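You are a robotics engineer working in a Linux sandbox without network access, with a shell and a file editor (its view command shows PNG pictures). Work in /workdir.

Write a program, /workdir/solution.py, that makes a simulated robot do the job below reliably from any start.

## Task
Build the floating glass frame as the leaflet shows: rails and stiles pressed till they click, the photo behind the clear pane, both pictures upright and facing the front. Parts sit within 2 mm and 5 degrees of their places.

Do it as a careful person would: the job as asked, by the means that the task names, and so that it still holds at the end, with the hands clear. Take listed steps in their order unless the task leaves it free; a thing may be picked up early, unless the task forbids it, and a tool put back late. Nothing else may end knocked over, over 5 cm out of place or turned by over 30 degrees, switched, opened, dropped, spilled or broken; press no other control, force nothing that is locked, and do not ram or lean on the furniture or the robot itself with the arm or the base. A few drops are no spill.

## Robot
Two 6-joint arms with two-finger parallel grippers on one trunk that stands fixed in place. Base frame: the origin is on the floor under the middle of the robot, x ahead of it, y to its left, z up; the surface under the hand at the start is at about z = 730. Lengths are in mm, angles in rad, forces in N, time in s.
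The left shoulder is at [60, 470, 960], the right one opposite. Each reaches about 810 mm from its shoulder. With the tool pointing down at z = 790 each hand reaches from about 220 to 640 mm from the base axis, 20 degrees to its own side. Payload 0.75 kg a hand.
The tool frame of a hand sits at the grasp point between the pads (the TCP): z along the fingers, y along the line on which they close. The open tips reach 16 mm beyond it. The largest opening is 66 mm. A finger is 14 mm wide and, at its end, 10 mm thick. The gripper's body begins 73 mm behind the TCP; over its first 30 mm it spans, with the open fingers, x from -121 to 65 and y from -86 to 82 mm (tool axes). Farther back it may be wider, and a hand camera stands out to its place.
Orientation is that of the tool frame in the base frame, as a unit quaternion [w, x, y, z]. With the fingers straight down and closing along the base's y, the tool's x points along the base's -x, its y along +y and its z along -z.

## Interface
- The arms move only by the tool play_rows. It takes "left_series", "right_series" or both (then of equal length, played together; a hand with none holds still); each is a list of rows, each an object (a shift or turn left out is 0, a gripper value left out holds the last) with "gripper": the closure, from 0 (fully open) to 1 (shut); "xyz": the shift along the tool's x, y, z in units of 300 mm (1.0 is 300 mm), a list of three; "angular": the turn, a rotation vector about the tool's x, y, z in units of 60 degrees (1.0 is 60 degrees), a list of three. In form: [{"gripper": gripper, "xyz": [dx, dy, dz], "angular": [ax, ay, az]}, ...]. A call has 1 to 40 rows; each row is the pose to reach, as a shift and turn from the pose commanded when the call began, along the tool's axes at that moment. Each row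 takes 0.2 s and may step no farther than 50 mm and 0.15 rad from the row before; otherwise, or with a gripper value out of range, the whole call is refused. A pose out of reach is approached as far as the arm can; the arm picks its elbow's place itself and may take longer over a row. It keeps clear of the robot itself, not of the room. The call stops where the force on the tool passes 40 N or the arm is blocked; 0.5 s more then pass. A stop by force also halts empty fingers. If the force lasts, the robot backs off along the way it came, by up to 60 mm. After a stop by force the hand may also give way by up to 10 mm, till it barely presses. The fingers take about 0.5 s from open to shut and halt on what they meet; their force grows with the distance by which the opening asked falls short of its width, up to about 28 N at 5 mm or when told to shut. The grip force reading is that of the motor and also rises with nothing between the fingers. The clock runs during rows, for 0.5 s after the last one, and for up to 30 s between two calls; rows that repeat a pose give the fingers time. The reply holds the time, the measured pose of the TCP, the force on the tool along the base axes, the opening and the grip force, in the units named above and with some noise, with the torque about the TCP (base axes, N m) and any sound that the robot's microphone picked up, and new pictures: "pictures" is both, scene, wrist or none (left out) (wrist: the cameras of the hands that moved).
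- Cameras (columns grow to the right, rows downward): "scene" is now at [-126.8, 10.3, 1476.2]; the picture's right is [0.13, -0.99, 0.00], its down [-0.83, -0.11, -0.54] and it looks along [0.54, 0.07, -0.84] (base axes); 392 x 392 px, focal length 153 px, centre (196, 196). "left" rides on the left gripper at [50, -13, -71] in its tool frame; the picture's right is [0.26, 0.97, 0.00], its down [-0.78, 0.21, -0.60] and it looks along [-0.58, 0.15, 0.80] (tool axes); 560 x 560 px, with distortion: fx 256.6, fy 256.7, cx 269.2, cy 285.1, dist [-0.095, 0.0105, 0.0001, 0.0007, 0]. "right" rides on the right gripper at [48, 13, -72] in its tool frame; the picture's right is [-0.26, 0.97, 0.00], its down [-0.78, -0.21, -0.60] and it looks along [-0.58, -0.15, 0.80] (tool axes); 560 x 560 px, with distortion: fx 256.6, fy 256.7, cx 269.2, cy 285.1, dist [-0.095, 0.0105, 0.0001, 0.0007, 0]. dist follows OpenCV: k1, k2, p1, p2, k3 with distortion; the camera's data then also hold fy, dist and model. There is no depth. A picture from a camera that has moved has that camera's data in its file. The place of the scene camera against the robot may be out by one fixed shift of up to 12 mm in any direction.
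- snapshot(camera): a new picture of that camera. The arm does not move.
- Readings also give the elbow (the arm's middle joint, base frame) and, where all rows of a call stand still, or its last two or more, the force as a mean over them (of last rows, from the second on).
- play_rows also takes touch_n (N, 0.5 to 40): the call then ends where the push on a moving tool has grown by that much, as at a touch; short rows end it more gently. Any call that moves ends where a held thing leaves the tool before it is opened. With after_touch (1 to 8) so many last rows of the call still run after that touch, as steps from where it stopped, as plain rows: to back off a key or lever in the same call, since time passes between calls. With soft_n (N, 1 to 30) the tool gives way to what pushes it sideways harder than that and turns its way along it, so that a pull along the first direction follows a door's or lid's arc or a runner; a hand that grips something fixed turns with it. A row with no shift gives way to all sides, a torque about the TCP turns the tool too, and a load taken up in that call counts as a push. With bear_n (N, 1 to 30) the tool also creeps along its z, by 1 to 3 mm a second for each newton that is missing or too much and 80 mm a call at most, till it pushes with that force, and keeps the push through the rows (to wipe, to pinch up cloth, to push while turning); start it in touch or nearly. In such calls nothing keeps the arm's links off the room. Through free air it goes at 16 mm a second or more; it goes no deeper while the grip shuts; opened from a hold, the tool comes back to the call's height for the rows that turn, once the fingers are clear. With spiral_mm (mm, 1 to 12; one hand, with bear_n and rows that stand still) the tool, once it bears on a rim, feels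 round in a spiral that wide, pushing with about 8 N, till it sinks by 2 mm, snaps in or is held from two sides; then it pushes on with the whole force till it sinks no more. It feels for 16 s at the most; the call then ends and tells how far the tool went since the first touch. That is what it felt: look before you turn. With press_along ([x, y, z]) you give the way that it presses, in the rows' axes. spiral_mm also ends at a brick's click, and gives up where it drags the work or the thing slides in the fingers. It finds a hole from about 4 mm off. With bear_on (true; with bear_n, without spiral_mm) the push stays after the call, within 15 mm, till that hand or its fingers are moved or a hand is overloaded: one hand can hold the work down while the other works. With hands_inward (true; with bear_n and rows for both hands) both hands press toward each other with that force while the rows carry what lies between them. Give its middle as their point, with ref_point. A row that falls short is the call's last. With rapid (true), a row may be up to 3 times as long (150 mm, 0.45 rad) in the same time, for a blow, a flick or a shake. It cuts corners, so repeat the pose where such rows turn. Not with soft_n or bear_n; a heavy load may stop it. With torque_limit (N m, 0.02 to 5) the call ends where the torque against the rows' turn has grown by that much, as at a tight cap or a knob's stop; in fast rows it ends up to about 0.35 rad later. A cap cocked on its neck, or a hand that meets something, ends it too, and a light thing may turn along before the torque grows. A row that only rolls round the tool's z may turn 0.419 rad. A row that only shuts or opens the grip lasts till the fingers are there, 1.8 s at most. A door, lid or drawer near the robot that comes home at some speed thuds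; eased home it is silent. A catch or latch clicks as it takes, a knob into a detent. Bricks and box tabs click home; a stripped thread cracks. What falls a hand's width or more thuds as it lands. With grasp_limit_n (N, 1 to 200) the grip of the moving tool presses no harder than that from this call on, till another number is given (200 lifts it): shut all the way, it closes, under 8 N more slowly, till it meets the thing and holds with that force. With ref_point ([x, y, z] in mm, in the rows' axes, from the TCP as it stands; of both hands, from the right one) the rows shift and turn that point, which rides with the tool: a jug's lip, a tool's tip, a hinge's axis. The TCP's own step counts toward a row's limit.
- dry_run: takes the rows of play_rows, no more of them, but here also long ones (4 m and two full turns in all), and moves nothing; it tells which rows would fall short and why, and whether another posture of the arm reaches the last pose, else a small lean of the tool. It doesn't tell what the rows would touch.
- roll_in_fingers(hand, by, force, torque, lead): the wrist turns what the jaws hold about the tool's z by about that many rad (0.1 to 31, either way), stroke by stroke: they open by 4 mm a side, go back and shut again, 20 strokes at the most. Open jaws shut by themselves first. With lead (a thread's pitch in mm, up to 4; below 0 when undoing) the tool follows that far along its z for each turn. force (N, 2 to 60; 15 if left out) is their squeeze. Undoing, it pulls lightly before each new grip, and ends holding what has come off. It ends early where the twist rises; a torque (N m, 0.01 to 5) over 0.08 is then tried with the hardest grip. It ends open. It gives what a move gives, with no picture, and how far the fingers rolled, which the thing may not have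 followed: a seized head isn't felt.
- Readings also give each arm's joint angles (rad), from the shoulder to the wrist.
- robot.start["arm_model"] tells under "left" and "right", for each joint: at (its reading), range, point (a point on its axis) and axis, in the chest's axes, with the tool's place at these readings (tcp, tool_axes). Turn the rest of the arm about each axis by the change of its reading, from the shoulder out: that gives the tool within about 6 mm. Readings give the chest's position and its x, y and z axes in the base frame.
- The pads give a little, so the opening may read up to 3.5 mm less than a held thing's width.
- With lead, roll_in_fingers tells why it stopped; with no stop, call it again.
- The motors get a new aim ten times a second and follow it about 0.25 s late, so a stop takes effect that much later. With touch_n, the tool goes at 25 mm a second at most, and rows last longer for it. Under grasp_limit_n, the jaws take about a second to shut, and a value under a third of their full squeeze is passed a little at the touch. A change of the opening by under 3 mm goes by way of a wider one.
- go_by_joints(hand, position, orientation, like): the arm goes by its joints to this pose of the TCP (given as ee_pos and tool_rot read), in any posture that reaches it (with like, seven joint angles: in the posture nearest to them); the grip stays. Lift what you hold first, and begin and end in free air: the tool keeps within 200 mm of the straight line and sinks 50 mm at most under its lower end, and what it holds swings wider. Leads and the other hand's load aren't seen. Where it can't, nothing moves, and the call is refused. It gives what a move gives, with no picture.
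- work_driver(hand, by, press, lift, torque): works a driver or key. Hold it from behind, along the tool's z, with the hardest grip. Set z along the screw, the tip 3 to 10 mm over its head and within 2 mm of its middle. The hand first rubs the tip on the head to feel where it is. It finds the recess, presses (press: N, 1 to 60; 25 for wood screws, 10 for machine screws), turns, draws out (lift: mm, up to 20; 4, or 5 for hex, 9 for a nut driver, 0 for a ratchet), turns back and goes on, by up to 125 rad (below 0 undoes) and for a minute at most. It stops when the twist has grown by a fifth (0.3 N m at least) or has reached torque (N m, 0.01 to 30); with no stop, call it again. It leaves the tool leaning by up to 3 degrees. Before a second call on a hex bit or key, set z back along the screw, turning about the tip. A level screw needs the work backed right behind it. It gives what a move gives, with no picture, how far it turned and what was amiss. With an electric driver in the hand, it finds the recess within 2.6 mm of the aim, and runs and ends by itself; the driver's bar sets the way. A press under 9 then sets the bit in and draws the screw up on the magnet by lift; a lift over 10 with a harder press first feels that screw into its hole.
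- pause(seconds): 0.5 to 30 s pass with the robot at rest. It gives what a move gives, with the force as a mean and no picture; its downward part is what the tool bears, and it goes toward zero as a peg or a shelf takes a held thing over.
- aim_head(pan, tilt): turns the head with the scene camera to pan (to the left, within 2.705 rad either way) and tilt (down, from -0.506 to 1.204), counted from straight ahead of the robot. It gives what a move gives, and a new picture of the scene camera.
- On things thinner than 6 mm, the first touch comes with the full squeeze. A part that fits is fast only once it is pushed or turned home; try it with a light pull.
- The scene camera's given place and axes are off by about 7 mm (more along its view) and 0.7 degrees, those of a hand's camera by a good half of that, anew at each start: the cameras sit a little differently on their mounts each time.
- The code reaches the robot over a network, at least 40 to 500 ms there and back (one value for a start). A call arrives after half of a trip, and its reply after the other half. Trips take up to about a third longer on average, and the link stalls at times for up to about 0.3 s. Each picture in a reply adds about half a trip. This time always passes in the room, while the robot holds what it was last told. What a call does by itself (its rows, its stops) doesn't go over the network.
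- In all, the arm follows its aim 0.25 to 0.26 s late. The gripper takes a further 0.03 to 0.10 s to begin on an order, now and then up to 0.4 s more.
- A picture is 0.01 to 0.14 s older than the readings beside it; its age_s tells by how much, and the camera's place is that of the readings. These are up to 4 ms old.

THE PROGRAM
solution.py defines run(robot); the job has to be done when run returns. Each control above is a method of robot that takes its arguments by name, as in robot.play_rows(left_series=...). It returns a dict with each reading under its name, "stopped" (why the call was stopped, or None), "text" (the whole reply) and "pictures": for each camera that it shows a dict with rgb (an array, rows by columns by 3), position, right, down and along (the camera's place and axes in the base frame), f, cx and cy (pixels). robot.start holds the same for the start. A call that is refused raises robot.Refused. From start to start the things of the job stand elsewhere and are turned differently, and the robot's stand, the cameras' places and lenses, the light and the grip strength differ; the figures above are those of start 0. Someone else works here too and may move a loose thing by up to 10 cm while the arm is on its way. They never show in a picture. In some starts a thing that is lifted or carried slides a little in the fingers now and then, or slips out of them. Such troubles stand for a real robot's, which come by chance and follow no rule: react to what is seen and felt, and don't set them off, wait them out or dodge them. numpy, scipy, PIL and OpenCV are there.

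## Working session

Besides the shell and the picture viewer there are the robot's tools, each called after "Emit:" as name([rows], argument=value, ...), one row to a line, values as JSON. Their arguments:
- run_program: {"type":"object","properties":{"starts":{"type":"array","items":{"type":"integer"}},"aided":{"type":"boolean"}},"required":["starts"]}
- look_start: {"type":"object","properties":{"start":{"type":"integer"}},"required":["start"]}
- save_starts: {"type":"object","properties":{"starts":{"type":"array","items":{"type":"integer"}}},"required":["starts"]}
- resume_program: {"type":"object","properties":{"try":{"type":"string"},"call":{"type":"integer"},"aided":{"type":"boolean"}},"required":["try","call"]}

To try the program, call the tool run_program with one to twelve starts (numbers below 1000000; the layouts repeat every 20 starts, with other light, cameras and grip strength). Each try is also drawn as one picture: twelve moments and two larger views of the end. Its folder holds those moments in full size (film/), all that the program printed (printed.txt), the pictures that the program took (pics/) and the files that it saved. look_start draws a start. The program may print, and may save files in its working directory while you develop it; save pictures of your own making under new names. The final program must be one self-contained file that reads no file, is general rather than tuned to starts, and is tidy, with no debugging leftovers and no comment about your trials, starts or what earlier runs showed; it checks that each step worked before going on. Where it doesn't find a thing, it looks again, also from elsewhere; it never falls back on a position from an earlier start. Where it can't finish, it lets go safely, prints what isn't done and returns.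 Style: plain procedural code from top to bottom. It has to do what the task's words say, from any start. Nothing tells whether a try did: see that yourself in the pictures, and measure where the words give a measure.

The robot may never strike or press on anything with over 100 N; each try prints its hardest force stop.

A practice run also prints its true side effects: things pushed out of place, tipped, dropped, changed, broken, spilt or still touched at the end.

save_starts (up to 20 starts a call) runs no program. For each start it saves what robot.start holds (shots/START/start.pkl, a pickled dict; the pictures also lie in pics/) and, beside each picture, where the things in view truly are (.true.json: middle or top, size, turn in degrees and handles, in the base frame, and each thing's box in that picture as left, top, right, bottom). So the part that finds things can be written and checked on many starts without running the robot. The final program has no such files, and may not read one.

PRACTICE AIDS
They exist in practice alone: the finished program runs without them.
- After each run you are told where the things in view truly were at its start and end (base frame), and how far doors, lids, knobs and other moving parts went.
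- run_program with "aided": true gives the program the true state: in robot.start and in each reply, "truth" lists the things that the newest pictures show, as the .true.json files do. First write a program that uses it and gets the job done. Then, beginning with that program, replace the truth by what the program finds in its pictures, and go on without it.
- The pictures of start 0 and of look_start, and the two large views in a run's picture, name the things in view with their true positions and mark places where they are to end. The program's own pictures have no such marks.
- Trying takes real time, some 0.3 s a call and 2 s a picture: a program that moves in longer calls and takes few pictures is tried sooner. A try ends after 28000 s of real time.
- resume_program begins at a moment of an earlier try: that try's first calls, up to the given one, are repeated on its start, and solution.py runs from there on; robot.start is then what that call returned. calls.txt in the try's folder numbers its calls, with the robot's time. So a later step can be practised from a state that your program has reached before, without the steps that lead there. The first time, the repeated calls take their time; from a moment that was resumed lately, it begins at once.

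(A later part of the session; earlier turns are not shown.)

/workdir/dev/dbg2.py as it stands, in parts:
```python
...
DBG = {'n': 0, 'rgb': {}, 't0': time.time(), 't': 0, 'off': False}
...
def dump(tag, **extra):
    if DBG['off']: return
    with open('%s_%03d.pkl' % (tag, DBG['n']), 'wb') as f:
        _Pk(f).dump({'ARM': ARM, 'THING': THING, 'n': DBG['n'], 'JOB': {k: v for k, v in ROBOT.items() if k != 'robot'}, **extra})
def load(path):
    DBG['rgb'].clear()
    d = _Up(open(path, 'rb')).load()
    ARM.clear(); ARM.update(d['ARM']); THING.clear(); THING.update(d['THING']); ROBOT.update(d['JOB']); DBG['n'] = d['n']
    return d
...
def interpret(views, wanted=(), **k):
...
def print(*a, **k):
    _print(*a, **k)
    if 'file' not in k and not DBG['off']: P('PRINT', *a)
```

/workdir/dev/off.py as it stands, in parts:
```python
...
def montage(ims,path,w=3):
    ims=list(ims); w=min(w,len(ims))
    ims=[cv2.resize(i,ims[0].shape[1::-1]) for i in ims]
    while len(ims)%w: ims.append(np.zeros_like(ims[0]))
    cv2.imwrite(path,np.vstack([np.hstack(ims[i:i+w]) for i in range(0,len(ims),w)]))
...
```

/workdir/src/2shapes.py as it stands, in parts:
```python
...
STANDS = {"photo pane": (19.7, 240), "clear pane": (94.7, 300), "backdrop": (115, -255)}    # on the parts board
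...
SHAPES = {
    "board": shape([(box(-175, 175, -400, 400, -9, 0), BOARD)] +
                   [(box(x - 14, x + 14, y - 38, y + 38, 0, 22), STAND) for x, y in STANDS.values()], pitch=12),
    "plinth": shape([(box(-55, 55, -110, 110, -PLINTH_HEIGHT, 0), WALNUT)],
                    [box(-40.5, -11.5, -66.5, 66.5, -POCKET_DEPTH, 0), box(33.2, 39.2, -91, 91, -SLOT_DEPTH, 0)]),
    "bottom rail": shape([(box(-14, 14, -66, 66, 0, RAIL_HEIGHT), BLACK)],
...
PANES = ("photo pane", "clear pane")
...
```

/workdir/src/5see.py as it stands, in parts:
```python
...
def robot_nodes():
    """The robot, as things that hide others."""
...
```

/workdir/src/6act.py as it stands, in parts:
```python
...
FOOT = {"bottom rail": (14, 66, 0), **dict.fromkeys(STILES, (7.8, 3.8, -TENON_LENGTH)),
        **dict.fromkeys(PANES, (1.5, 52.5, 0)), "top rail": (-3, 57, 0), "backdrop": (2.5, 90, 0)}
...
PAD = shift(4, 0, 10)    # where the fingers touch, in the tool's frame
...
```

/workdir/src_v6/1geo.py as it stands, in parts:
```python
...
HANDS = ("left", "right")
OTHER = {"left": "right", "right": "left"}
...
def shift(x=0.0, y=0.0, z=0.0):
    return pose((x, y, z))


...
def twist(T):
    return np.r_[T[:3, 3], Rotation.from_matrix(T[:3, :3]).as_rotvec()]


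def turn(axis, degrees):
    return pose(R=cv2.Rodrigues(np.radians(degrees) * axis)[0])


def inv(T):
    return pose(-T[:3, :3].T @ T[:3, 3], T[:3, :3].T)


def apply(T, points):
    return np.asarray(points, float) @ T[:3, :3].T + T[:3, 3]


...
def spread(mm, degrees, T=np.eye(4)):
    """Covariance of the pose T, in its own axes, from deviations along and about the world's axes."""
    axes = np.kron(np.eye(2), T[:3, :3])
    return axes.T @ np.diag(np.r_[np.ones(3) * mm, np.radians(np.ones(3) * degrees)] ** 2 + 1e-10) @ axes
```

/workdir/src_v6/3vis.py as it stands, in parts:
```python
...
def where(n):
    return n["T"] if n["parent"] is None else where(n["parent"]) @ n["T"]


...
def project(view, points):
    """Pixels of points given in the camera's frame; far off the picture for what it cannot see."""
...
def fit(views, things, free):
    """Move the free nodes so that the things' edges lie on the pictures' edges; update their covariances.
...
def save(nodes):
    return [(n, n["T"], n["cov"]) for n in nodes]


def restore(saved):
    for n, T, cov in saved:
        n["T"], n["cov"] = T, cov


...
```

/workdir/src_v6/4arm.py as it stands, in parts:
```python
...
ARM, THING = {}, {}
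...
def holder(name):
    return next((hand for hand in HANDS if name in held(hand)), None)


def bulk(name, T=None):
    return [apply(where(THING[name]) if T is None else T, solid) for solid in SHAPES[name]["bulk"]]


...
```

View /workdir/pics/a.png

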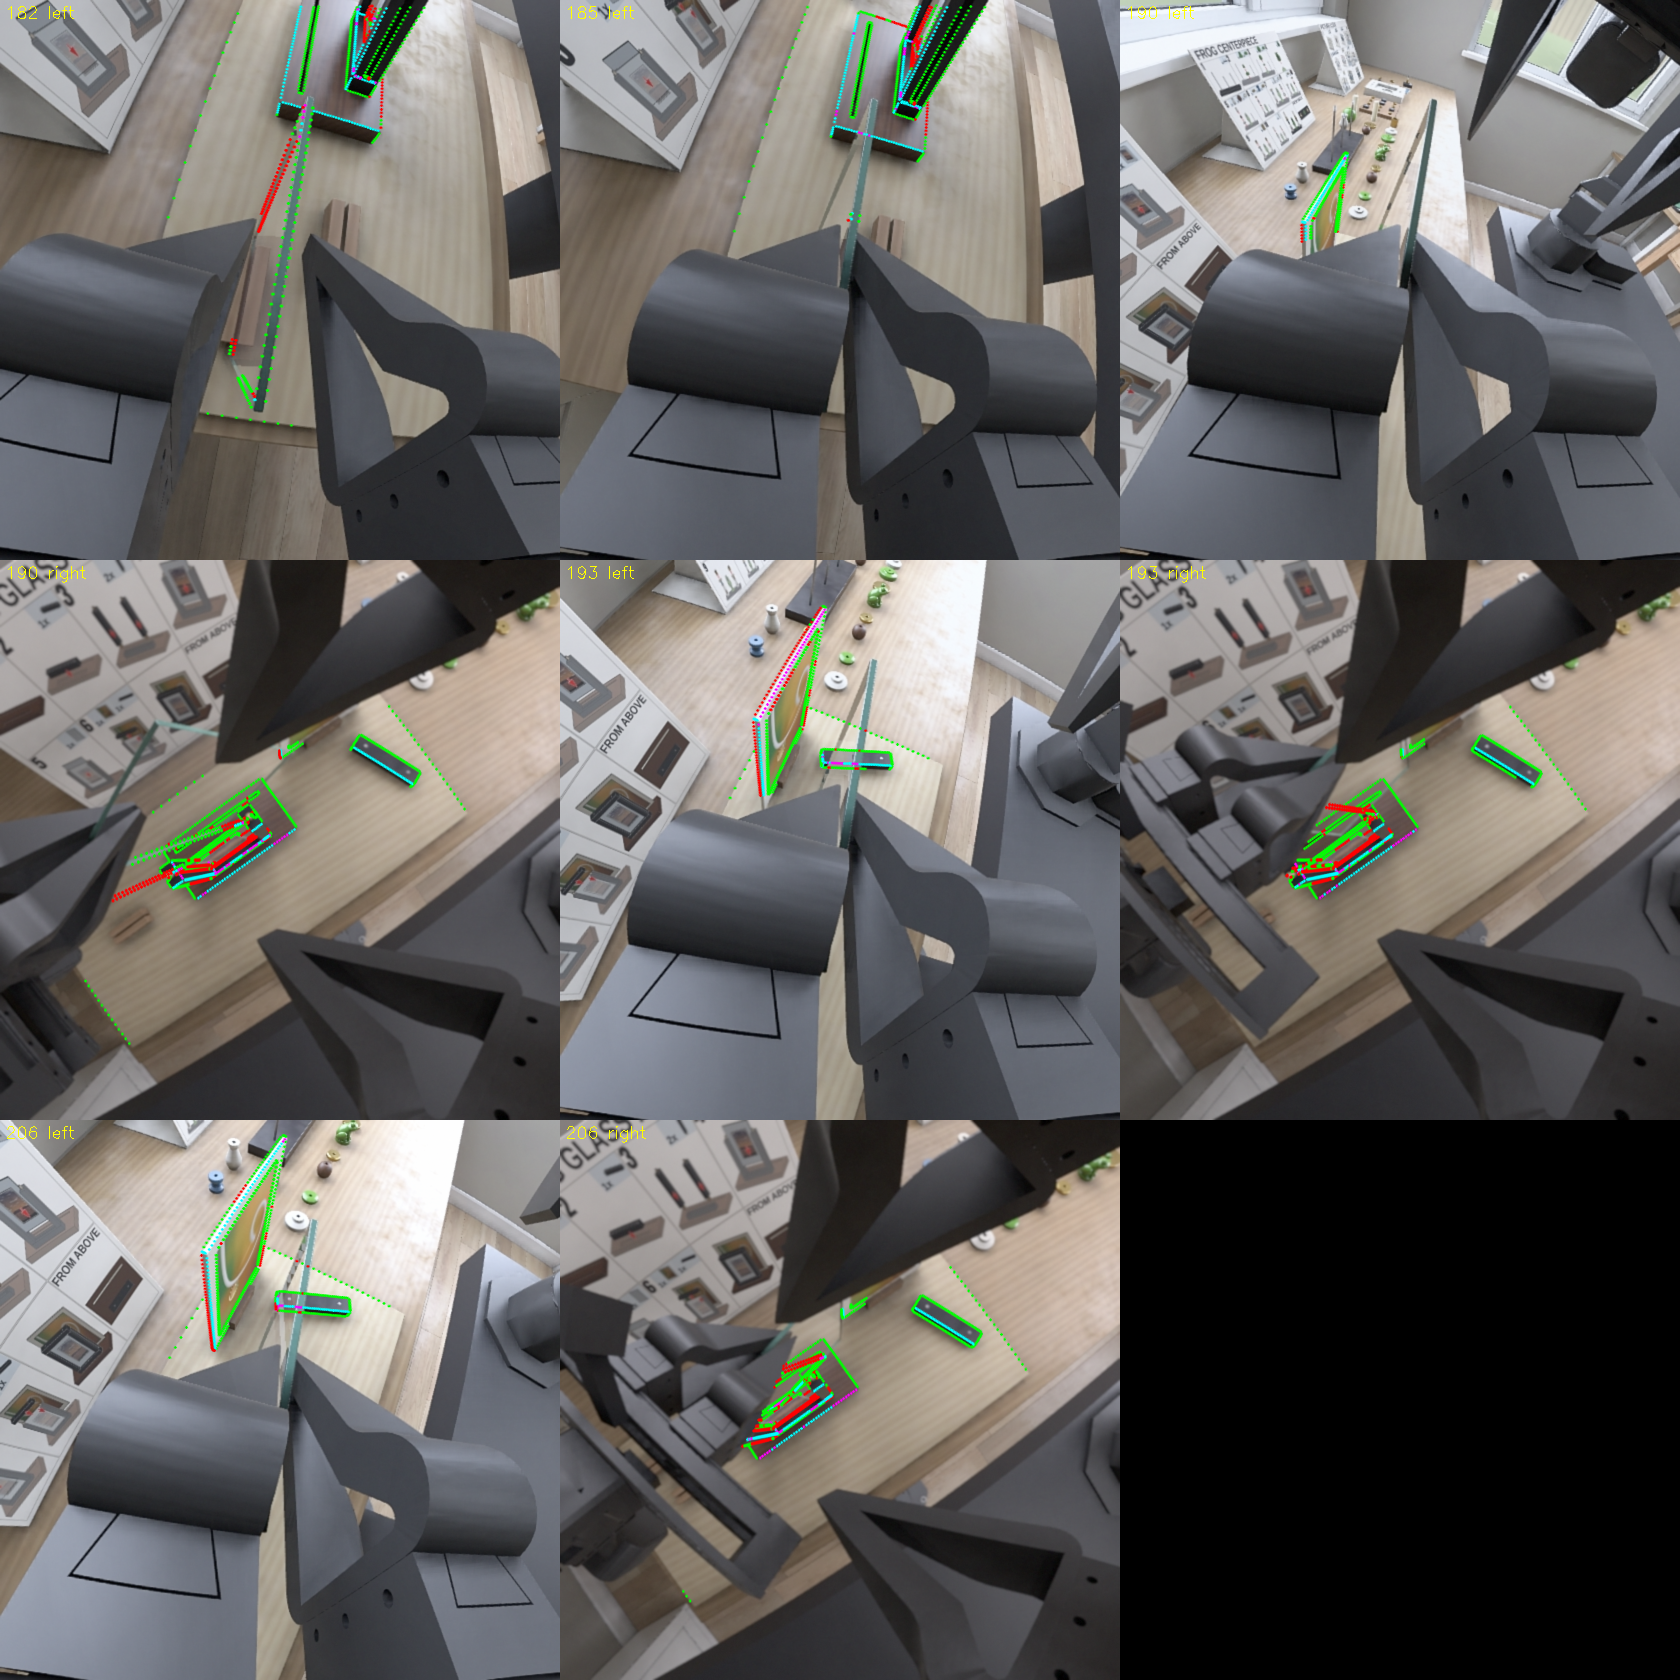

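```bash
cd /workdir && cat > dev/s1.py <<'E'
# in-hand motion of parts from the grasp on
exec(open('dev/off.py').read()); exec(open('dev/dbg2.py').read()); DBG['off']=True
import re,glob,collections
class _Up(pickle.Unpickler):
    def persistent_load(self,p): return SHAPES[p[1]] if p[0]=='s' else None
N=collections.Counter()
for r in sorted(glob.glob('runs/025*')+glob.glob('runs/026*')+glob.glob('runs/027*')+glob.glob('runs/033*')+glob.glob('runs/035*')):
    seq=collections.defaultdict(list); first={}
    for f in sorted(glob.glob(r+'/look_*.pkl')):
        try: load(f)
        except Exception: continue
        for name in THING:
            if holder(name):
                t=THING[name]; key=(name,holder(name),first.get((name,'k'),0))
                if key not in first: first[key]=t['T']
                d=(inv(t['T'])@PAD)[:3,3]-(inv(first[key])@PAD)[:3,3]; a=np.degrees(twist(t['T']@inv(first[key]))[4])
                seq[key].append((DBG['n'],*d,a,(inv(first[key])@PAD)[1,3],(inv(first[key])@PAD)[2,3]))
            else: first[name,'k']=DBG['n']
    for key,v in seq.items():
        v=np.array(v); N[key[0]]+=1
        if key[0] in STANDS and (np.abs(v[:,1:4]).max()>5 or np.abs(v[:,4]).max()>5):
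            k=np.argmax((np.abs(v[:,1:4]).max(1)>5)|(np.abs(v[:,4])>5)); j=min(k+3,len(v)-1)
            print(r[5:],key[:2],'grip y %.0f z %.0f'%tuple(v[0,5:]),'look',k,'call %d'%v[k,0],'dy dz rot',v[k,2:5].round(1),v[j,2:5].round(1),'end',v[-1,2:5].round(1))
print(N)
E
time python dev/s1.py
```

```text
026_start70 ('backdrop', 'right') grip y -0 z 202 look 1 call 599 dy dz rot [-6.8  2.5 -1.8] [ 0.6  7.3 -1.2] end [ 0.4  7.3 -0.4]
026_start83 ('backdrop', 'right') grip y 1 z 204 look 6 call 431 dy dz rot [-8.6 -2.7 -1.8] [-11.8  -2.5  -3.5] end [-11.8  -2.5  -3.5]
026_start84 ('clear pane', 'left') grip y 0 z 141 look 1 call 256 dy dz rot [ 6.1  0.7 -2.2] [-0.8 -1.2  0.2] end [-1.9 -1.9  0.8]
026_start88 ('photo pane', 'left') grip y 1 z 135 look 1 call 138 dy dz rot [ 2.4 10.4 -1.5] [ 6.3  9.  -1.5] end [ 2.5 -0.5 -0.6]
026_start94 ('photo pane', 'left') grip y -1 z 142 look 1 call 157 dy dz rot [ 7.5  0.2 -2.3] [ 1.5 -0.8  0. ] end [ 1.2 -0.4  0.4]
026_start95 ('clear pane', 'left') grip y -0 z 140 look 2 call 303 dy dz rot [-6.  -0.1  2.2] [-5.6 -0.1  2.5] end [-5.2  1.1  0.7]
026_start97 ('photo pane', 'left') grip y 1 z 133 look 1 call 174 dy dz rot [ 8.9  7.  -2.1] [ 1.  -0.5 -0. ] end [ 0.9  5.8 -0. ]
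026_start97 ('backdrop', 'right') grip y -1 z 202 look 2 call 449 dy dz rot [-0.6  5.2 -0.6] [-0.6  5.4 -0.6] end [-0.5  5.2 -0.8]
027_start100 ('photo pane', 'left') grip y -2 z 133 look 1 call 183 dy dz rot [-3.4 10.5  0.6] [ 4.   5.3 -1. ] end [ 2.6  1.1 -0. ]
027_start100 ('clear pane', 'left') grip y -1 z 141 look 2 call 257 dy dz rot [-6.1 11.4 -2.1] [-2.7 10.1 -1.9] end [1.1 2.5 3.2]
027_start102 ('clear pane', 'left') grip y 1 z 143 look 7 call 281 dy dz rot [ 1.8  5.  -3.5] [ 1.9  3.9 -4.1] end [ 1.9  3.9 -4.1]
027_start102 ('backdrop', 'right') grip y -23 z 203 look 7 call 412 dy dz rot [ 1.  -6.6 -4.1] [ 1.6 -7.7 -4.1] end [ -0.8  -8.8 -11.4]
027_start105 ('clear pane', 'left') grip y 1 z 139 look 1 call 241 dy dz rot [-3.4 11.7  0.5] [-2.5 13.2  5.8] end [-2.  12.7  8.3]
027_start106 ('backdrop', 'left') grip y 0 z 201 look 1 call 404 dy dz rot [12.3  4.5 -3.8] [20.4 10.2 -2.1] end [20.4 10.2 -2.1]
027_start106 ('backdrop', 'left') grip y 1 z 202 look 1 call 434 dy dz rot [13.8  5.  -4.3] [15.8  6.4 -5.1] end [15.8  6.4 -5.1]
027_start106 ('backdrop', 'left') grip y 1 z 203 look 1 call 467 dy dz rot [13.   4.3 -3.9] [25.2  5.3 -8. ] end [25.2  5.3 -8. ]
027_start109 ('photo pane', 'left') grip y -1 z 133 look 1 call 157 dy dz rot [ 0.1 19.1 -0.8] [-0.2 17.9 -1.2] end [-1.1 18.  -4.1]
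027_start109 ('clear pane', 'left') grip y -0 z 143 look 6 call 240 dy dz rot [ 2.1  5.7 -3.3] [ 0.8  7.4 -4.3] end [ 0.8  7.4 -4.3]
027_start110 ('clear pane', 'left') grip y 0 z 142 look 2 call 228 dy dz rot [-6.4 -3.  -0.3] [-7.2 -3.  -0.8] end [-7.  -3.1 -1.1]
027_start112 ('photo pane', 'left') grip y 1 z 135 look 3 call 190 dy dz rot [-0.1  5.3 -0.1] [ 0.1  6.1 -0.2] end [ 0.3  5.7 -0.4]
027_start112 ('clear pane', 'left') grip y -1 z 142 look 10 call 292 dy dz rot [ 3.6  5.8 -1.1] [ 3.6  5.8 -1.1] end [ 3.6  5.8 -1.1]
027_start113 ('backdrop', 'left') grip y 44 z 202 look 7 call 355 dy dz rot [-2.1 -5.1 -0.2] [-2.3 -5.4 -0.4] end [-2.3 -5.4 -0.4]
033_start120 ('photo pane', 'left') grip y 0 z 134 look 8 call 233 dy dz rot [0.7 5.3 0.2] [0.8 5.2 0.2] end [0.8 5.2 0.2]
033_start121 ('photo pane', 'left') grip y 0 z 140 look 1 call 176 dy dz rot [ 6.7  2.2 -2.7] [1.1 0.3 0.4] end [1.3 0.  0.4]
033_start121 ('clear pane', 'left') grip y -2 z 141 look 1 call 225 dy dz rot [ 5.7  1.8 -2.1] [ 1.3 -0.1 -0. ] end [-4.3  1.2  2.3]
033_start123 ('clear pane', 'left') grip y -0 z 142 look 2 call 219 dy dz rot [1.6 5.5 4.3] [0.4 5.8 4. ] end [-1.2  6.6  5.1]
033_start124 ('photo pane', 'left') grip y -1 z 141 look 1 call 156 dy dz rot [ 7.9  1.2 -2.6] [2.  0.  0.2] end [ 1.  -0.4  0.3]
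033_start124 ('backdrop', 'left') grip y 33 z 200 look 2 call 333 dy dz rot [ 2.4 -6.7  0.1] [ 2.  -7.3  0.2] end [ 0.5 -7.4  0.5]
033_start128 ('photo pane', 'left') grip y 1 z 134 look 1 call 142 dy dz rot [12.   2.6 -4.9] [ 0.5  0.5 -0.3] end [0.2 0.7 0. ]
033_start130 ('clear pane', 'left') grip y 1 z 141 look 8 call 248 dy dz rot [-2.7 -5.4 -0.6] [-1.8 -5.9 -0.2] end [-1.8 -5.9 -0.2]
035_start135 ('photo pane', 'left') grip y 1 z 135 look 10 call 235 dy dz rot [2.  1.3 6.5] [4.3 6.2 8. ] end [2.6 7.8 6.2]
035_start135 ('backdrop', 'right') grip y 1 z 202 look 5 call 424 dy dz rot [-0.1  5.6 -0.1] [-0.1  5.6 -0.1] end [-0.1  5.6 -0.1]
035_start140 ('photo pane', 'left') grip y 0 z 133 look 1 call 173 dy dz rot [ 5.4  1.8 -2.4] [ 1.2 -0.4 -0.1] end [0.7 0.4 0. ]
035_start141 ('clear pane', 'left') grip y 0 z 134 look 1 call 250 dy dz rot [ 5.7  3.7 -2.5] [-0.9  1.4  0.8] end [-0.6  0.7 -0.1]
035_start144 ('backdrop', 'left') grip y 33 z 202 look 5 call 346 dy dz rot [-2.9 -5.3  1.1] [-2.9 -5.3  1.1] end [-2.9 -5.3  1.1]
035_start148 ('clear pane', 'left') grip y 0 z 133 look 1 call 266 dy dz rot [ 6.8 -0.5 -2.6] [-4.3  1.4  2.5] end [-4.3  1.4  2.5]
035_start153 ('clear pane', 'left') grip y -1 z 135 look 2 call 199 dy dz rot [ 5.   2.1 -1.2] [ 5.   0.1 -0.9] end [-1.4  1.4  0.3]
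035_start153 ('backdrop', 'left') grip y 31 z 204 look 3 call 351 dy dz rot [-0.2 -5.6  1.3] [-1.  -6.1  1.4] end [-1.  -6.1  1.4]
035_start154 ('clear pane', 'left') grip y -25 z 142 look 1 call 190 dy dz rot [-10.5   1.9   2.6] [-65.3 -55.7  57.5] end [-50.6 -37.   12.2]
Counter({'first stile': 108, 'top rail': 103, 'bottom rail': 88, 'backdrop': 79, 'second stile': 69, 'photo pane': 46, 'clear pane': 46})
real	1m8.168s
user	0m14.500s
sys	0m9.517s
```

```bash
cd /workdir && for r in runs/035*; do echo $r $(tail -1 $r/log.txt) $(grep -c . $r/calls.txt); done; nproc
```

```text
runs/035_start132 [371 968s] END real 2158 s, cpu 328 s 371
runs/035_start135 [455 1318s] END real 3003 s, cpu 605 s 455
runs/035_start136 [130 1057s] END real 2793 s, cpu 921 s 130
runs/035_start137 [367 929s] END real 2047 s, cpu 284 s 367
runs/035_start138 [380 953s] END real 2180 s, cpu 317 s 380
runs/035_start139 [340 896s] END real 1934 s, cpu 262 s 340
runs/035_start140 [443 1120s] END real 2365 s, cpu 371 s 443
runs/035_start141 [372 868s] END real 2078 s, cpu 313 s 372
runs/035_start144 [367 834s] END real 1951 s, cpu 275 s 367
runs/035_start148 [399 914s] END real 2171 s, cpu 350 s 399
runs/035_start153 [390 951s] END real 2121 s, cpu 304 s 390
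runs/035_start154 [237 682s] END real 1837 s, cpu 286 s 237
2
```

```bash
cd /workdir && cat > dev/s2.py <<'E'
# cases: first look at work with a held pane -> (run, name, grasp look, first look, last look before contact)
import re,glob,json
out=[]
for r in sorted(glob.glob('runs/026*')+glob.glob('runs/027*')+glob.glob('runs/033*')+glob.glob('runs/035*')):
    L=open(r+'/log.txt').read().splitlines(); n=lambda l:int(l[1:].split()[0])
    for name in ('photo pane','clear pane','backdrop'):
        i=[k for k,l in enumerate(L) if 'BEGIN carry_over '+name in l]
        if not i: continue
        i=i[0]; g=[n(l) for l in L[:i] if ' LOOK ' in l][-1]
        looks=[]
        for l in L[i:]:
            if 'BEGIN probe' in l or ' FOOT ' in l or 'PRINT' in l: break
            if ' LOOK ' in l: looks.append(n(l))
        if looks: out.append((r,name,g,looks[0],looks[-1]))
json.dump(out,open('dev/cases.json','w')); print(len(out))
E
python dev/s2.py
cat > dev/s3.py <<'E'
exec(open('dev/off.py').read()); exec(open('dev/dbg2.py').read()); DBG['off']=True
P=lambda *a:None; interpret=_interpret
cases=[c for c in json.load(open('dev/cases.json')) if c[1] in PANES][int(sys.argv[1])::2]
res=[]
for r,name,g,a,b in cases:
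    load(f'{r}/look_{g:03d}.pkl'); T0=THING[name]['T']
    load(f'{r}/seen_{b:03d}.pkl'); T1=THING[name]['T']
    load(f'{r}/look_{a:03d}.pkl')
    for n,t in THING.items(): t['shape']=SHAPES[n]
    thing=THING[name]; hand=holder(name); views=[ARM[h]['view'] for h in HANDS]
    thing.update(T=T0,cov=spread(1.8,2.5)); c=interpret(views,[name])[name]
    def desc(T):
        d=(inv(T)@PAD)[:3,3]-(inv(T0)@PAD)[:3,3]; return np.r_[d[1:],np.degrees(twist(T@inv(T0))[4])]
    line='%s %s end %s plain %s %s'%(r[5:],name[:5],desc(T1).round(1),desc(thing['T']).round(1),c[[0,1,3,4]])
    free=[thing]+[ARM[h]['tool'] for h in HANDS]; before=save(free); sols=[]; t=time.process_time()
    for s in (0,9,18):
        for sw in (0,-9,9):
            T=PAD@turn(Y,sw)@inv(PAD)@T0@shift(z=-s)
            thing.update(T=T,cov=spread((1,4,4),(4,1.5,1.5),np.eye(4)))
            cc=fit(views,list(THING.values())+robot_nodes(),free); k=list(THING).index(name)
            sols.append((int(cc[k,0]),int(cc[k,1]),int(cc[k,3]),int(cc[k,4]),int(cc[:,0].sum()),int(cc[:,1].sum()),desc(thing['T']))); restore(before)
    sols.sort(key=lambda s:-s[0]); keep=[]
    for s in sols:
        if all(np.abs(s[6]-k[6]).max()>3 for k in keep): keep.append(s)
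    print(line,'|',' '.join('%d/%d(%d/%d)%s'%(*s[:4],s[6].round().astype(int)) for s in keep[:3]).replace('  ',' '),'%.0fs'%(time.process_time()-t),flush=True)
    res.append((r,name,desc(T1),c,sols))
pickle.dump(res,open('/tmp/s3_%s.pkl'%sys.argv[1],'wb'))
E
export OMP_NUM_THREADS=1 OPENBLAS_NUM_THREADS=1; (python dev/s3.py 0 > /tmp/s3_0.txt 2>&1 &) ; time python dev/s3.py 1 > /tmp/s3_1.txt 2>&1; sleep 20; cat /tmp/s3_0.txt /tmp/s3_1.txt | sed 's/  */ /g; s/\[ /[/g; s/ \]/]/g' | sort
```

```text
135
Still running in the background as job /tmp/bash_jobs.1000/e2bd941cf7e5 (pid 10937).
```

```bash
cd /workdir && sleep 30; cat /tmp/s3_0.txt /tmp/s3_1.txt | sed 's/  */ /g; s/\[ /[/g; s/ \]/]/g; s/_start/_/' | sort
```

```text
026_70 clear end [2.9 -2. 0.7] plain [2.9 -2.4 0.7] [477 680 181 238] | 478/679(182/237)[3 -3 1] 428/631(130/170)[-3 13 -1] 418/630(123/174)[-2 10 -1] 17s
026_70 photo end [2.4 -1.2 0.] plain [2.3 -1. 0.] [775 957 334 370] | 779/960(337/373)[3 0 0] 593/924(148/315)[8 16 -2] 578/944(134/332)[8 20 -1] 16s
026_71 clear end [0.2 0.3 0.] plain [0.3 0.1 0.] [610 744 241 276] | 607/743(238/274)[0 0 0] 587/759(239/282)[8 4 0] 509/741(130/265)[1 9 0] 13s
026_71 photo end [-0.1 0.9 -0.] plain [-0.2 0.1 -0.] [1169 1246 436 452] | 1174/1246(438/452)[0 0 0] 806/1157(112/390)[0 11 0] 801/1154(135/396)[1 17 0] 15s
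026_80 clear end [1. 1.4 0.3] plain [1.4 0.6 0.4] [589 698 235 268] | 591/704(236/274)[1 0 0] 575/687(203/235)[0 4 0] 329/734(141/314)[-3 23 3] 14s
026_80 photo end [0.6 0. -0.3] plain [0.5 -1.5 -0.2] [931 1090 368 426] | 927/1082(368/424)[0 -1 0] 718/1041(179/373)[2 9 -1] 654/1054(226/410)[7 25 -2] 17s
026_81 clear end [0.4 -0.6 0.4] plain [0.6 -1.2 0.1] [446 533 174 197] | 459/534(183/200)[2 -1 0] 424/565(145/227)[6 9 -3] 378/635(95/261)[8 19 1] 13s
026_81 photo end [0.7 0.1 0.3] plain [0.6 -0.1 0.3] [774 848 320 324] | 776/850(320/324)[1 0 0] 534/793(119/293)[5 22 1] 186/519(67/271)[8 18 -8] 11s
026_83 clear end [0.4 -0.2 -0.2] plain [0.5 -0.6 -0.1] [591 738 224 295] | 574/728(210/286)[0 0 0] 511/726(147/266)[0 8 0] 497/720(181/283)[7 7 0] 11s
026_83 photo end [-0.2 -0. 0.1] plain [-0.2 -0.5 -0.1] [963 1088 373 443] | 969/1089(377/442)[0 -1 0] 622/1029(85/388)[0 16 0] 534/1001(81/352)[5 14 2] 11s
026_84 clear end [-0.8 -1.2 0.2] plain [-0.5 -1.4 0.2] [434 488 162 200] | 450/499(174/207)[-1 -1 0] 412/488(137/204)[-2 -3 -3] 402/461(124/165)[0 4 -1] 14s
026_84 photo end [3.1 0.6 0.1] plain [2.9 0.2 0.1] [815 904 309 321] | 810/900(305/317)[3 0 0] 522/712(77/168)[5 18 0] 351/599(65/149)[3 20 4] 16s
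026_86 clear end [1.9 0.2 -3.1] plain [2. 0.5 -3.] [555 644 205 244] | 562/650(207/247)[2 1 -3] 514/661(144/241)[6 4 -4] 448/616(124/210)[1 15 -2] 9s
026_86 photo end [-0.1 0.4 -0.] plain [0. 0.6 0.] [839 885 307 309] | 842/888(309/313)[0 1 0] 547/725(95/211)[-1 15 0] 453/692(59/198)[3 13 0] 17s
026_88 clear end [0.8 -0.8 0.1] plain [0.8 -0.6 0.1] [632 659 339 356] | 587/642(329/374)[1 -2 0] 402/584(146/300)[5 15 -1] 303/493(160/270)[5 24 0] 17s
026_88 photo end [6.3 9. -1.5] plain [2.7 -0.8 -0.4] [946 1062 462 490] | 950/1058(461/489)[3 -1 0] 736/1064(270/448)[7 9 -2] 732/1059(283/453)[11 20 -3] 13s
026_94 clear end [-3.7 -1.8 1.] plain [-5.7 1.1 0.4] [486 558 182 200] | 490/545(184/195)[-5 0 1] 479/560(171/197)[-10 5 0] 401/530(87/153)[-4 17 1] 12s
026_94 photo end [1.5 -0.8 0.] plain [1.3 -1.1 0.] [778 838 324 328] | 772/835(319/327)[1 -3 0] 563/811(98/278)[4 7 -1] 492/787(68/255)[4 14 0] 16s
026_95 clear end [-6.1 0.1 2.3] plain [-4.9 -1.2 2.3] [374 473 154 199] | 394/477(155/202)[-6 0 3] 381/476(139/195)[-7 4 2] 365/484(126/197)[-3 -6 3] 11s
026_95 photo end [-1. -0.6 -0.1] plain [-0.8 -0.4 -0.2] [887 932 336 345] | 888/931(340/347)[0 0 0] 582/839(71/276)[0 17 1] 568/815(163/330)[-2 31 1] 16s
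026_97 clear end [2.8 -1. 0.7] plain [2.4 -0.9 0.6] [514 650 192 214] | 516/650(190/214)[2 -1 0] 493/617(156/175)[1 2 -1] 473/625(155/173)[-6 15 -2] 14s
026_97 photo end [1. -0.5 -0.] plain [1.1 -0.1 -0.] [832 927 337 340] | 834/929(338/342)[1 0 0] 619/796(135/202)[5 11 -1] 573/795(135/205)[6 16 -1] 12s
026_99 clear end [2.1 -2.9 -0.1] plain [2.2 -3.1 -0.2] [452 579 189 239] | 454/572(182/233)[2 -3 0] 427/560(168/210)[-6 -2 3] 378/564(84/182)[2 16 0] 10s
026_99 photo end [0.3 -0.4 -0.2] plain [-0.5 0.9 -0.7] [1004 1067 365 389] | 1007/1070(366/390)[0 1 -1] 643/965(77/322)[0 15 0] 13s
027_100 clear end [-4.9 12.7 -1.9] plain [-0.3 -1.8 -0.4] [532 729 198 263] | 529/730(200/268)[0 -3 0] 488/701(176/238)[-6 13 -2] 361/619(203/259)[-10 11 -8] 15s
027_100 photo end [0.7 9.8 0.6] plain [4.8 -1.2 -0.7] [859 1094 337 424] | 863/1095(340/422)[5 -1 -1] 640/1041(131/368)[6 10 -2] 612/1025(145/360)[10 18 -2] 14s
027_102 clear end [2.3 2.9 -2.9] plain [3.1 2.8 -3.] [584 674 251 279] | 587/675(255/281)[3 3 -3] 460/645(152/259)[6 14 -4] 251/539(150/225)[-9 9 6] 15s
027_102 photo end [-1. 0.5 -0.1] plain [-0.5 -1.4 0.3] [963 1039 331 360] | 968/1046(342/367)[-1 0 0] 630/818(72/202)[0 16 0] 627/825(133/245)[0 24 1] 17s
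027_105 clear end [-2.9 13.4 6.8] plain [-2.8 1.2 1.4] [426 591 126 217] | 467/573(179/207)[-3 11 4] 449/628(126/224)[-4 19 2] 434/602(130/224)[-3 1 1] 9s
027_105 photo end [-0.1 -1.9 0.1] plain [-0.3 -1.5 0.] [976 1042 352 372] | 974/1041(352/372)[0 -1 0] 675/876(81/228)[1 4 0] 610/972(104/369)[-1 23 0] 10s
027_106 clear end [3.6 3.9 -2.3] plain [3.7 2.6 -2.4] [537 639 182 222] | 545/645(187/223)[4 3 -2] 442/631(104/213)[3 15 -2] 255/508(113/177)[-4 -1 5] 10s
027_106 photo end [0.5 -0.2 0.3] plain [0.8 -0.3 0.4] [696 781 206 222] | 703/781(203/221)[1 0 0] 570/724(83/182)[1 15 1] 263/504(57/163)[3 8 8] 9s
027_107 clear end [2.5 -1.8 -0.3] plain [2.7 -3.4 -0.5] [489 604 179 222] | 505/629(186/222)[-9 -2 3] 505/607(182/219)[1 0 1] 487/596(178/220)[3 -3 -1] 10s
027_107 photo end [-0. 0.2 -0.1] plain [-0. 0.3 -0.1] [975 1041 353 375] | 975/1040(354/375)[0 0 0] 657/959(91/313)[0 15 0] 11s
027_109 clear end [-2.3 1.8 0.9] plain [2.3 4.7 -2.6] [462 635 163 261] | 502/667(180/295)[15 10 -5] 477/648(180/273)[2 6 -4] 455/644(173/279)[8 7 -3] 9s
027_109 photo end [-0.2 17.9 -1.2] plain [-0.6 -1.5 -0.9] [527 718 39 156] | 960/1027(408/420)[0 17 -1] 606/830(97/262)[-1 10 -1] 570/767(80/198)[0 1 -2] 14s
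027_110 clear end [-7.4 -3.1 -0.2] plain [-2.8 -4.1 0.1] [449 570 156 212] | 462/548(156/204)[-7 -2 0] 447/569(152/210)[-3 -4 0] 390/583(103/216)[-2 7 2] 10s
027_110 photo end [0.6 -0. 0.2] plain [0.7 -0.1 0.1] [963 1113 421 425] | 964/1114(422/426)[1 0 0] 628/1035(171/351)[5 24 -1] 611/1018(118/332)[4 16 -1] 15s
027_112 clear end [1.4 2. 0.3] plain [1.4 1.2 0.4] [585 748 209 276] | 591/747(212/275)[1 2 1] 512/741(161/266)[2 5 1] 503/730(182/258)[-6 -1 1] 10s
027_112 photo end [-0.1 5.5 -0.1] plain [-0.1 5.1 -0.1] [916 1020 344 384] | 929/1026(347/384)[0 5 0] 9s
027_113 clear end [0.7 1.1 0.1] plain [1.2 0.7 0.] [450 468 184 192] | 449/469(176/188)[2 2 0] 381/428(142/149)[4 17 -3] 194/438(106/164)[0 6 6] 13s
027_113 photo end [2.2 0.7 0.4] plain [2.7 0. 0.2] [715 806 284 290] | 730/816(301/301)[3 0 0] 521/696(118/220)[6 22 -1] 347/442(231/253)[-15 0 -1] 12s
027_116 clear end [2.2 -1.3 -0.2] plain [2. -1.3 -0.1] [505 665 152 260] | 505/650(151/248)[2 -2 0] 411/648(69/232)[2 12 1] 226/608(75/253)[0 -2 -4] 10s
027_116 photo end [-0.4 -0.5 0.1] plain [-0.2 -0.6 0.2] [1046 1110 379 408] | 1048/1111(381/410)[0 -1 0] 691/1063(83/368)[0 17 0] 14s
027_118 clear end [2.8 -2.3 -0.1] plain [2.5 -2.6 0.1] [540 644 205 244] | 544/644(207/243)[2 -2 0] 446/624(137/229)[-2 -4 1] 417/587(82/173)[2 14 1] 11s
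027_118 photo end [-0.3 0.2 0.2] plain [-0.2 0.3 0.2] [959 1049 350 405] | 959/1048(354/407)[0 0 0] 722/949(293/364)[5 -2 1] 671/961(93/337)[0 11 0] 12s
033_120 clear end [0.5 -0.4 0.1] plain [0. -0.5 -0.1] [514 646 198 232] | 523/644(202/232)[0 -1 0] 497/667(167/225)[-4 11 -1] 270/543(161/238)[-3 8 -7] 10s
033_120 photo end [0.5 -0.6 -0.2] plain [0.1 -0.8 -0.1] [750 873 344 362] | 763/870(347/359)[0 -1 0] 592/792(222/284)[3 23 -1] 344/641(279/366)[4 1 3] 13s
033_121 clear end [1.3 -0.1 -0.] plain [1. -0.5 0.] [435 550 163 204] | 444/551(170/206)[2 1 0] 388/514(124/180)[-1 6 0] 386/496(116/156)[3 5 -1] 9s
033_121 photo end [1.1 0.3 0.4] plain [0.5 0.2 0.4] [813 878 387 395] | 818/882(390/398)[1 1 0] 622/789(232/306)[2 10 -1] 329/617(237/297)[0 3 6] 15s
033_122 clear end [2.5 -2. 0.2] plain [1.9 -2.6 0.4] [524 621 227 255] | 534/628(233/262)[2 -2 0] 400/607(103/225)[8 16 -1] 296/535(196/242)[11 -1 -6] 9s
033_122 photo end [-0.4 0.7 0.1] plain [0. 0.5 0.1] [921 1024 334 381] | 931/1025(335/375)[0 0 0] 732/927(308/355)[5 0 1] 634/976(96/342)[0 15 0] 13s
033_123 clear end [1.8 6.2 4.8] plain [1.1 5.3 4.6] [522 681 224 280] | 525/681(226/282)[1 6 5] 480/679(186/244)[-1 12 3] 218/571(133/229)[-5 10 -7] 13s
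033_123 photo end [0.1 0.4 0.1] plain [-0.1 0.3 0.] [741 824 308 343] | 742/827(306/343)[0 1 0] 495/750(112/287)[0 24 0] 306/598(161/212)[20 0 0] 12s
033_124 clear end [0.8 0.9 0.3] plain [0.6 0.7 0.2] [481 504 183 188] | 483/506(179/183)[1 2 0] 394/490(77/148)[2 14 0] 322/393(123/141)[4 15 -4] 13s
033_124 photo end [2. 0. 0.2] plain [2.5 0.1 0.1] [821 927 353 353] | 825/929(355/355)[3 1 0] 549/707(133/182)[7 25 -1] 548/724(94/168)[4 13 0] 13s
033_125 clear end [1.9 -1.9 -0.1] plain [2.3 -1.7 -0.1] [544 669 211 265] | 553/680(215/276)[2 -2 0] 460/606(125/186)[2 17 1] 444/612(109/192)[2 13 0] 11s
033_125 photo end [-1.5 0.5 -0.1] plain [-0.8 0.6 0.1] [943 1047 340 380] | 947/1044(342/378)[-1 1 0] 683/991(103/325)[0 16 0] 661/975(107/323)[0 20 0] 17s
033_126 clear end [2.3 -3. -0.3] plain [2.4 -2.4 -0.3] [440 545 178 215] | 439/543(176/212)[2 -2 0] 356/552(86/185)[3 15 1] 249/460(124/210)[-9 -3 -2] 9s
033_126 photo end [0.2 0.4 0.3] plain [-0.3 0.7 -0.2] [852 953 315 344] | 850/954(314/347)[0 1 0] 700/862(204/269)[4 2 2] 580/937(71/323)[0 18 0] 13s
033_127 clear end [2. -2.4 -0.1] plain [2.1 -1.9 -0.2] [430 563 135 203] | 430/551(136/192)[3 -2 0] 384/589(58/210)[2 9 0] 374/522(107/168)[-10 -10 1] 10s
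033_127 photo end [-0.9 0.4 -0.1] plain [-0.6 0.5 -0.] [1045 1115 373 399] | 1045/1113(373/398)[-1 1 0] 714/1007(107/323)[0 15 0] 463/834(75/301)[3 16 1] 18s
033_128 clear end [0.4 -1. 0.] plain [0.3 -1.4 0.1] [629 669 313 353] | 625/663(309/347)[0 -2 0] 530/623(218/296)[2 9 -1] 511/644(207/314)[2 13 0] 12s
033_128 photo end [0.5 0.5 -0.3] plain [1. 0. -0.2] [1019 1046 463 488] | 1021/1044(463/486)[1 0 0] 779/1003(247/433)[2 10 -1] 768/1002(243/443)[1 14 0] 16s
033_129 clear end [1.8 -2.8 -0.1] plain [1.9 -2.4 -0.4] [430 600 105 216] | 430/606(108/220)[2 -2 0] 430/598(83/176)[6 9 3] 426/607(108/215)[1 1 1] 12s
033_129 photo end [-0.1 -1.3 0.2] plain [-0.2 -1.3 0.1] [902 990 327 352] | 910/990(326/351)[0 -1 0] 776/966(229/326)[0 3 2] 615/941(77/322)[0 14 0] 11s
033_130 clear end [0.2 -3.4 0.3] plain [-5. -3. -1.4] [408 521 97 170] | 421/528(105/164)[0 -4 0] 367/473(83/151)[-5 2 0] 359/579(47/197)[1 19 1] 10s
033_130 photo end [1.7 0.1 -0.1] plain [1.8 -0.6 -0.1] [843 999 367 377] | 847/1001(367/377)[2 0 0] 549/922(128/305)[6 14 -1] 201/645(52/269)[1 18 -6] 17s
033_131 clear end [0. 0.9 -0.] plain [0.2 0.2 -0.] [543 690 202 279] | 544/690(205/281)[0 0 0] 481/706(137/262)[0 15 0] 439/728(131/264)[0 20 2] 12s
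033_131 photo end [0.3 0.6 0.3] plain [0.4 0.5 0.3] [913 1019 302 369] | 914/1018(304/369)[0 0 0] 667/949(89/298)[0 15 0] 356/688(249/297)[19 1 -1] 21s
035_132 clear end [0.5 -1.1 -0.7] plain [0.7 -0.9 -0.7] [515 681 191 241] | 526/701(200/257)[0 1 0] 485/716(154/260)[0 12 0] 471/722(147/251)[0 17 1] 11s
035_132 photo end [0.2 -0.1 0.1] plain [0.1 -0.2 0.1] [941 1069 394 433] | 947/1060(404/431)[0 0 0] 641/945(190/359)[1 29 1] 207/607(114/248)[8 19 14] 19s
035_135 clear end [2. 2. 0.2] plain [3.2 -0.1 -0.3] [443 526 210 224] | 445/540(207/227)[5 1 0] 378/442(136/162)[-5 17 1] 352/517(114/200)[13 12 -3] 14s
035_137 clear end [1.2 0.4 0.6] plain [1.1 -0.3 0.5] [423 613 189 233] | 423/612(189/232)[1 0 1] 405/634(168/252)[-2 6 -1] 332/625(102/240)[5 17 -1] 13s
035_138 clear end [2.7 -2.8 -0.] plain [3.9 -2. -0.5] [517 623 187 229] | 520/621(190/227)[4 -2 -1] 444/580(102/158)[3 17 1] 429/596(72/180)[3 10 0] 11s
035_139 clear end [2.4 0.5 0.5] plain [1.6 -0.3 0.2] [556 704 272 298] | 556/712(272/302)[1 0 0] 499/691(207/243)[-3 16 -1] 14s
035_140 clear end [0.3 0.7 2.8] plain [0.4 0.7 2.8] [562 691 248 294] | 570/697(258/296)[0 1 3] 525/666(185/241)[-2 13 2] 281/490(144/198)[1 11 -4] 14s
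035_141 clear end [-0.9 1.4 0.8] plain [-0.7 0.1 0.4] [418 474 160 202] | 419/475(160/202)[0 -1 0] 365/472(86/183)[3 -4 1] 357/476(101/202)[3 10 -2] 14s
035_144 clear end [0.1 -0.5 -0.] plain [1. -1.8 -0.2] [451 471 180 200] | 454/473(178/197)[1 0 0] 409/460(130/170)[2 11 -3] 385/492(91/178)[6 14 -1] 14s
```

```bash
cd /workdir && cat /tmp/s3_0.txt /tmp/s3_1.txt | sed 's/  */ /g; s/\[ /[/g; s/ \]/]/g; s/_start/_/' | sort | grep -E "035_1(48|53|54) clear"; cat > dev/s4.py <<'E'
exec(open('dev/off.py').read()); exec(open('dev/dbg2.py').read()); DBG['off']=True
cases={c[0][5:].replace('_start','_'):c for c in json.load(open('dev/cases.json')) if c[1]=='clear pane'}
ims=[]
for k in sys.argv[1:]:
    r,name,g,a,b=cases[k]; load(f'{r}/seen_{a:03d}.pkl'); v=ARM[OTHER[holder(name)]]['view']
    px=project(v,apply(inv(where(v['node'])),bulk(name)[0])); px=np.clip(px,0,559); c=(px.min(0)+px.max(0))/2; h=max(np.ptp(px,axis=0).max()/2+25,100)
    im=np.clip(v['image']-12,0,255)[...,::-1].astype(np.uint8); s=560/(2*h)
    im=cv2.warpAffine(im,np.array([[s,0,280-s*c[0]],[0,s,280-s*c[1]]]),(560,560),flags=cv2.INTER_CUBIC)
    L=np.log(im.astype(float)+12); gr=np.clip(128+500*(L[...,1]*.7+L[...,0]*.3-L[...,2]+.12),0,255).astype(np.uint8)
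    cv2.putText(im,k,(5,18),0,.6,(0,255,255),1); ims+= [im,cv2.cvtColor(gr,cv2.COLOR_GRAY2BGR)]
montage(ims,'pics/a.png',4)
E
python dev/s4.py 035_148 035_137 033_129 027_100 027_109 027_107
```

```text
035_148 clear end [-5.5 1.1 3.] plain [-2. 7.5 0.2] [466 523 180 237] | 515/611(208/295)[2 19 -1] 471/522(182/232)[0 10 -1] 340/600(78/294)[1 15 2] 12s
035_153 clear end [5. 2.1 -1.] plain [5.5 1.5 -1.2] [310 330 156 166] | 313/335(156/164)[4 2 -1] 234/300(78/132)[-1 13 0] 227/311(76/140)[1 17 -1] 13s
```

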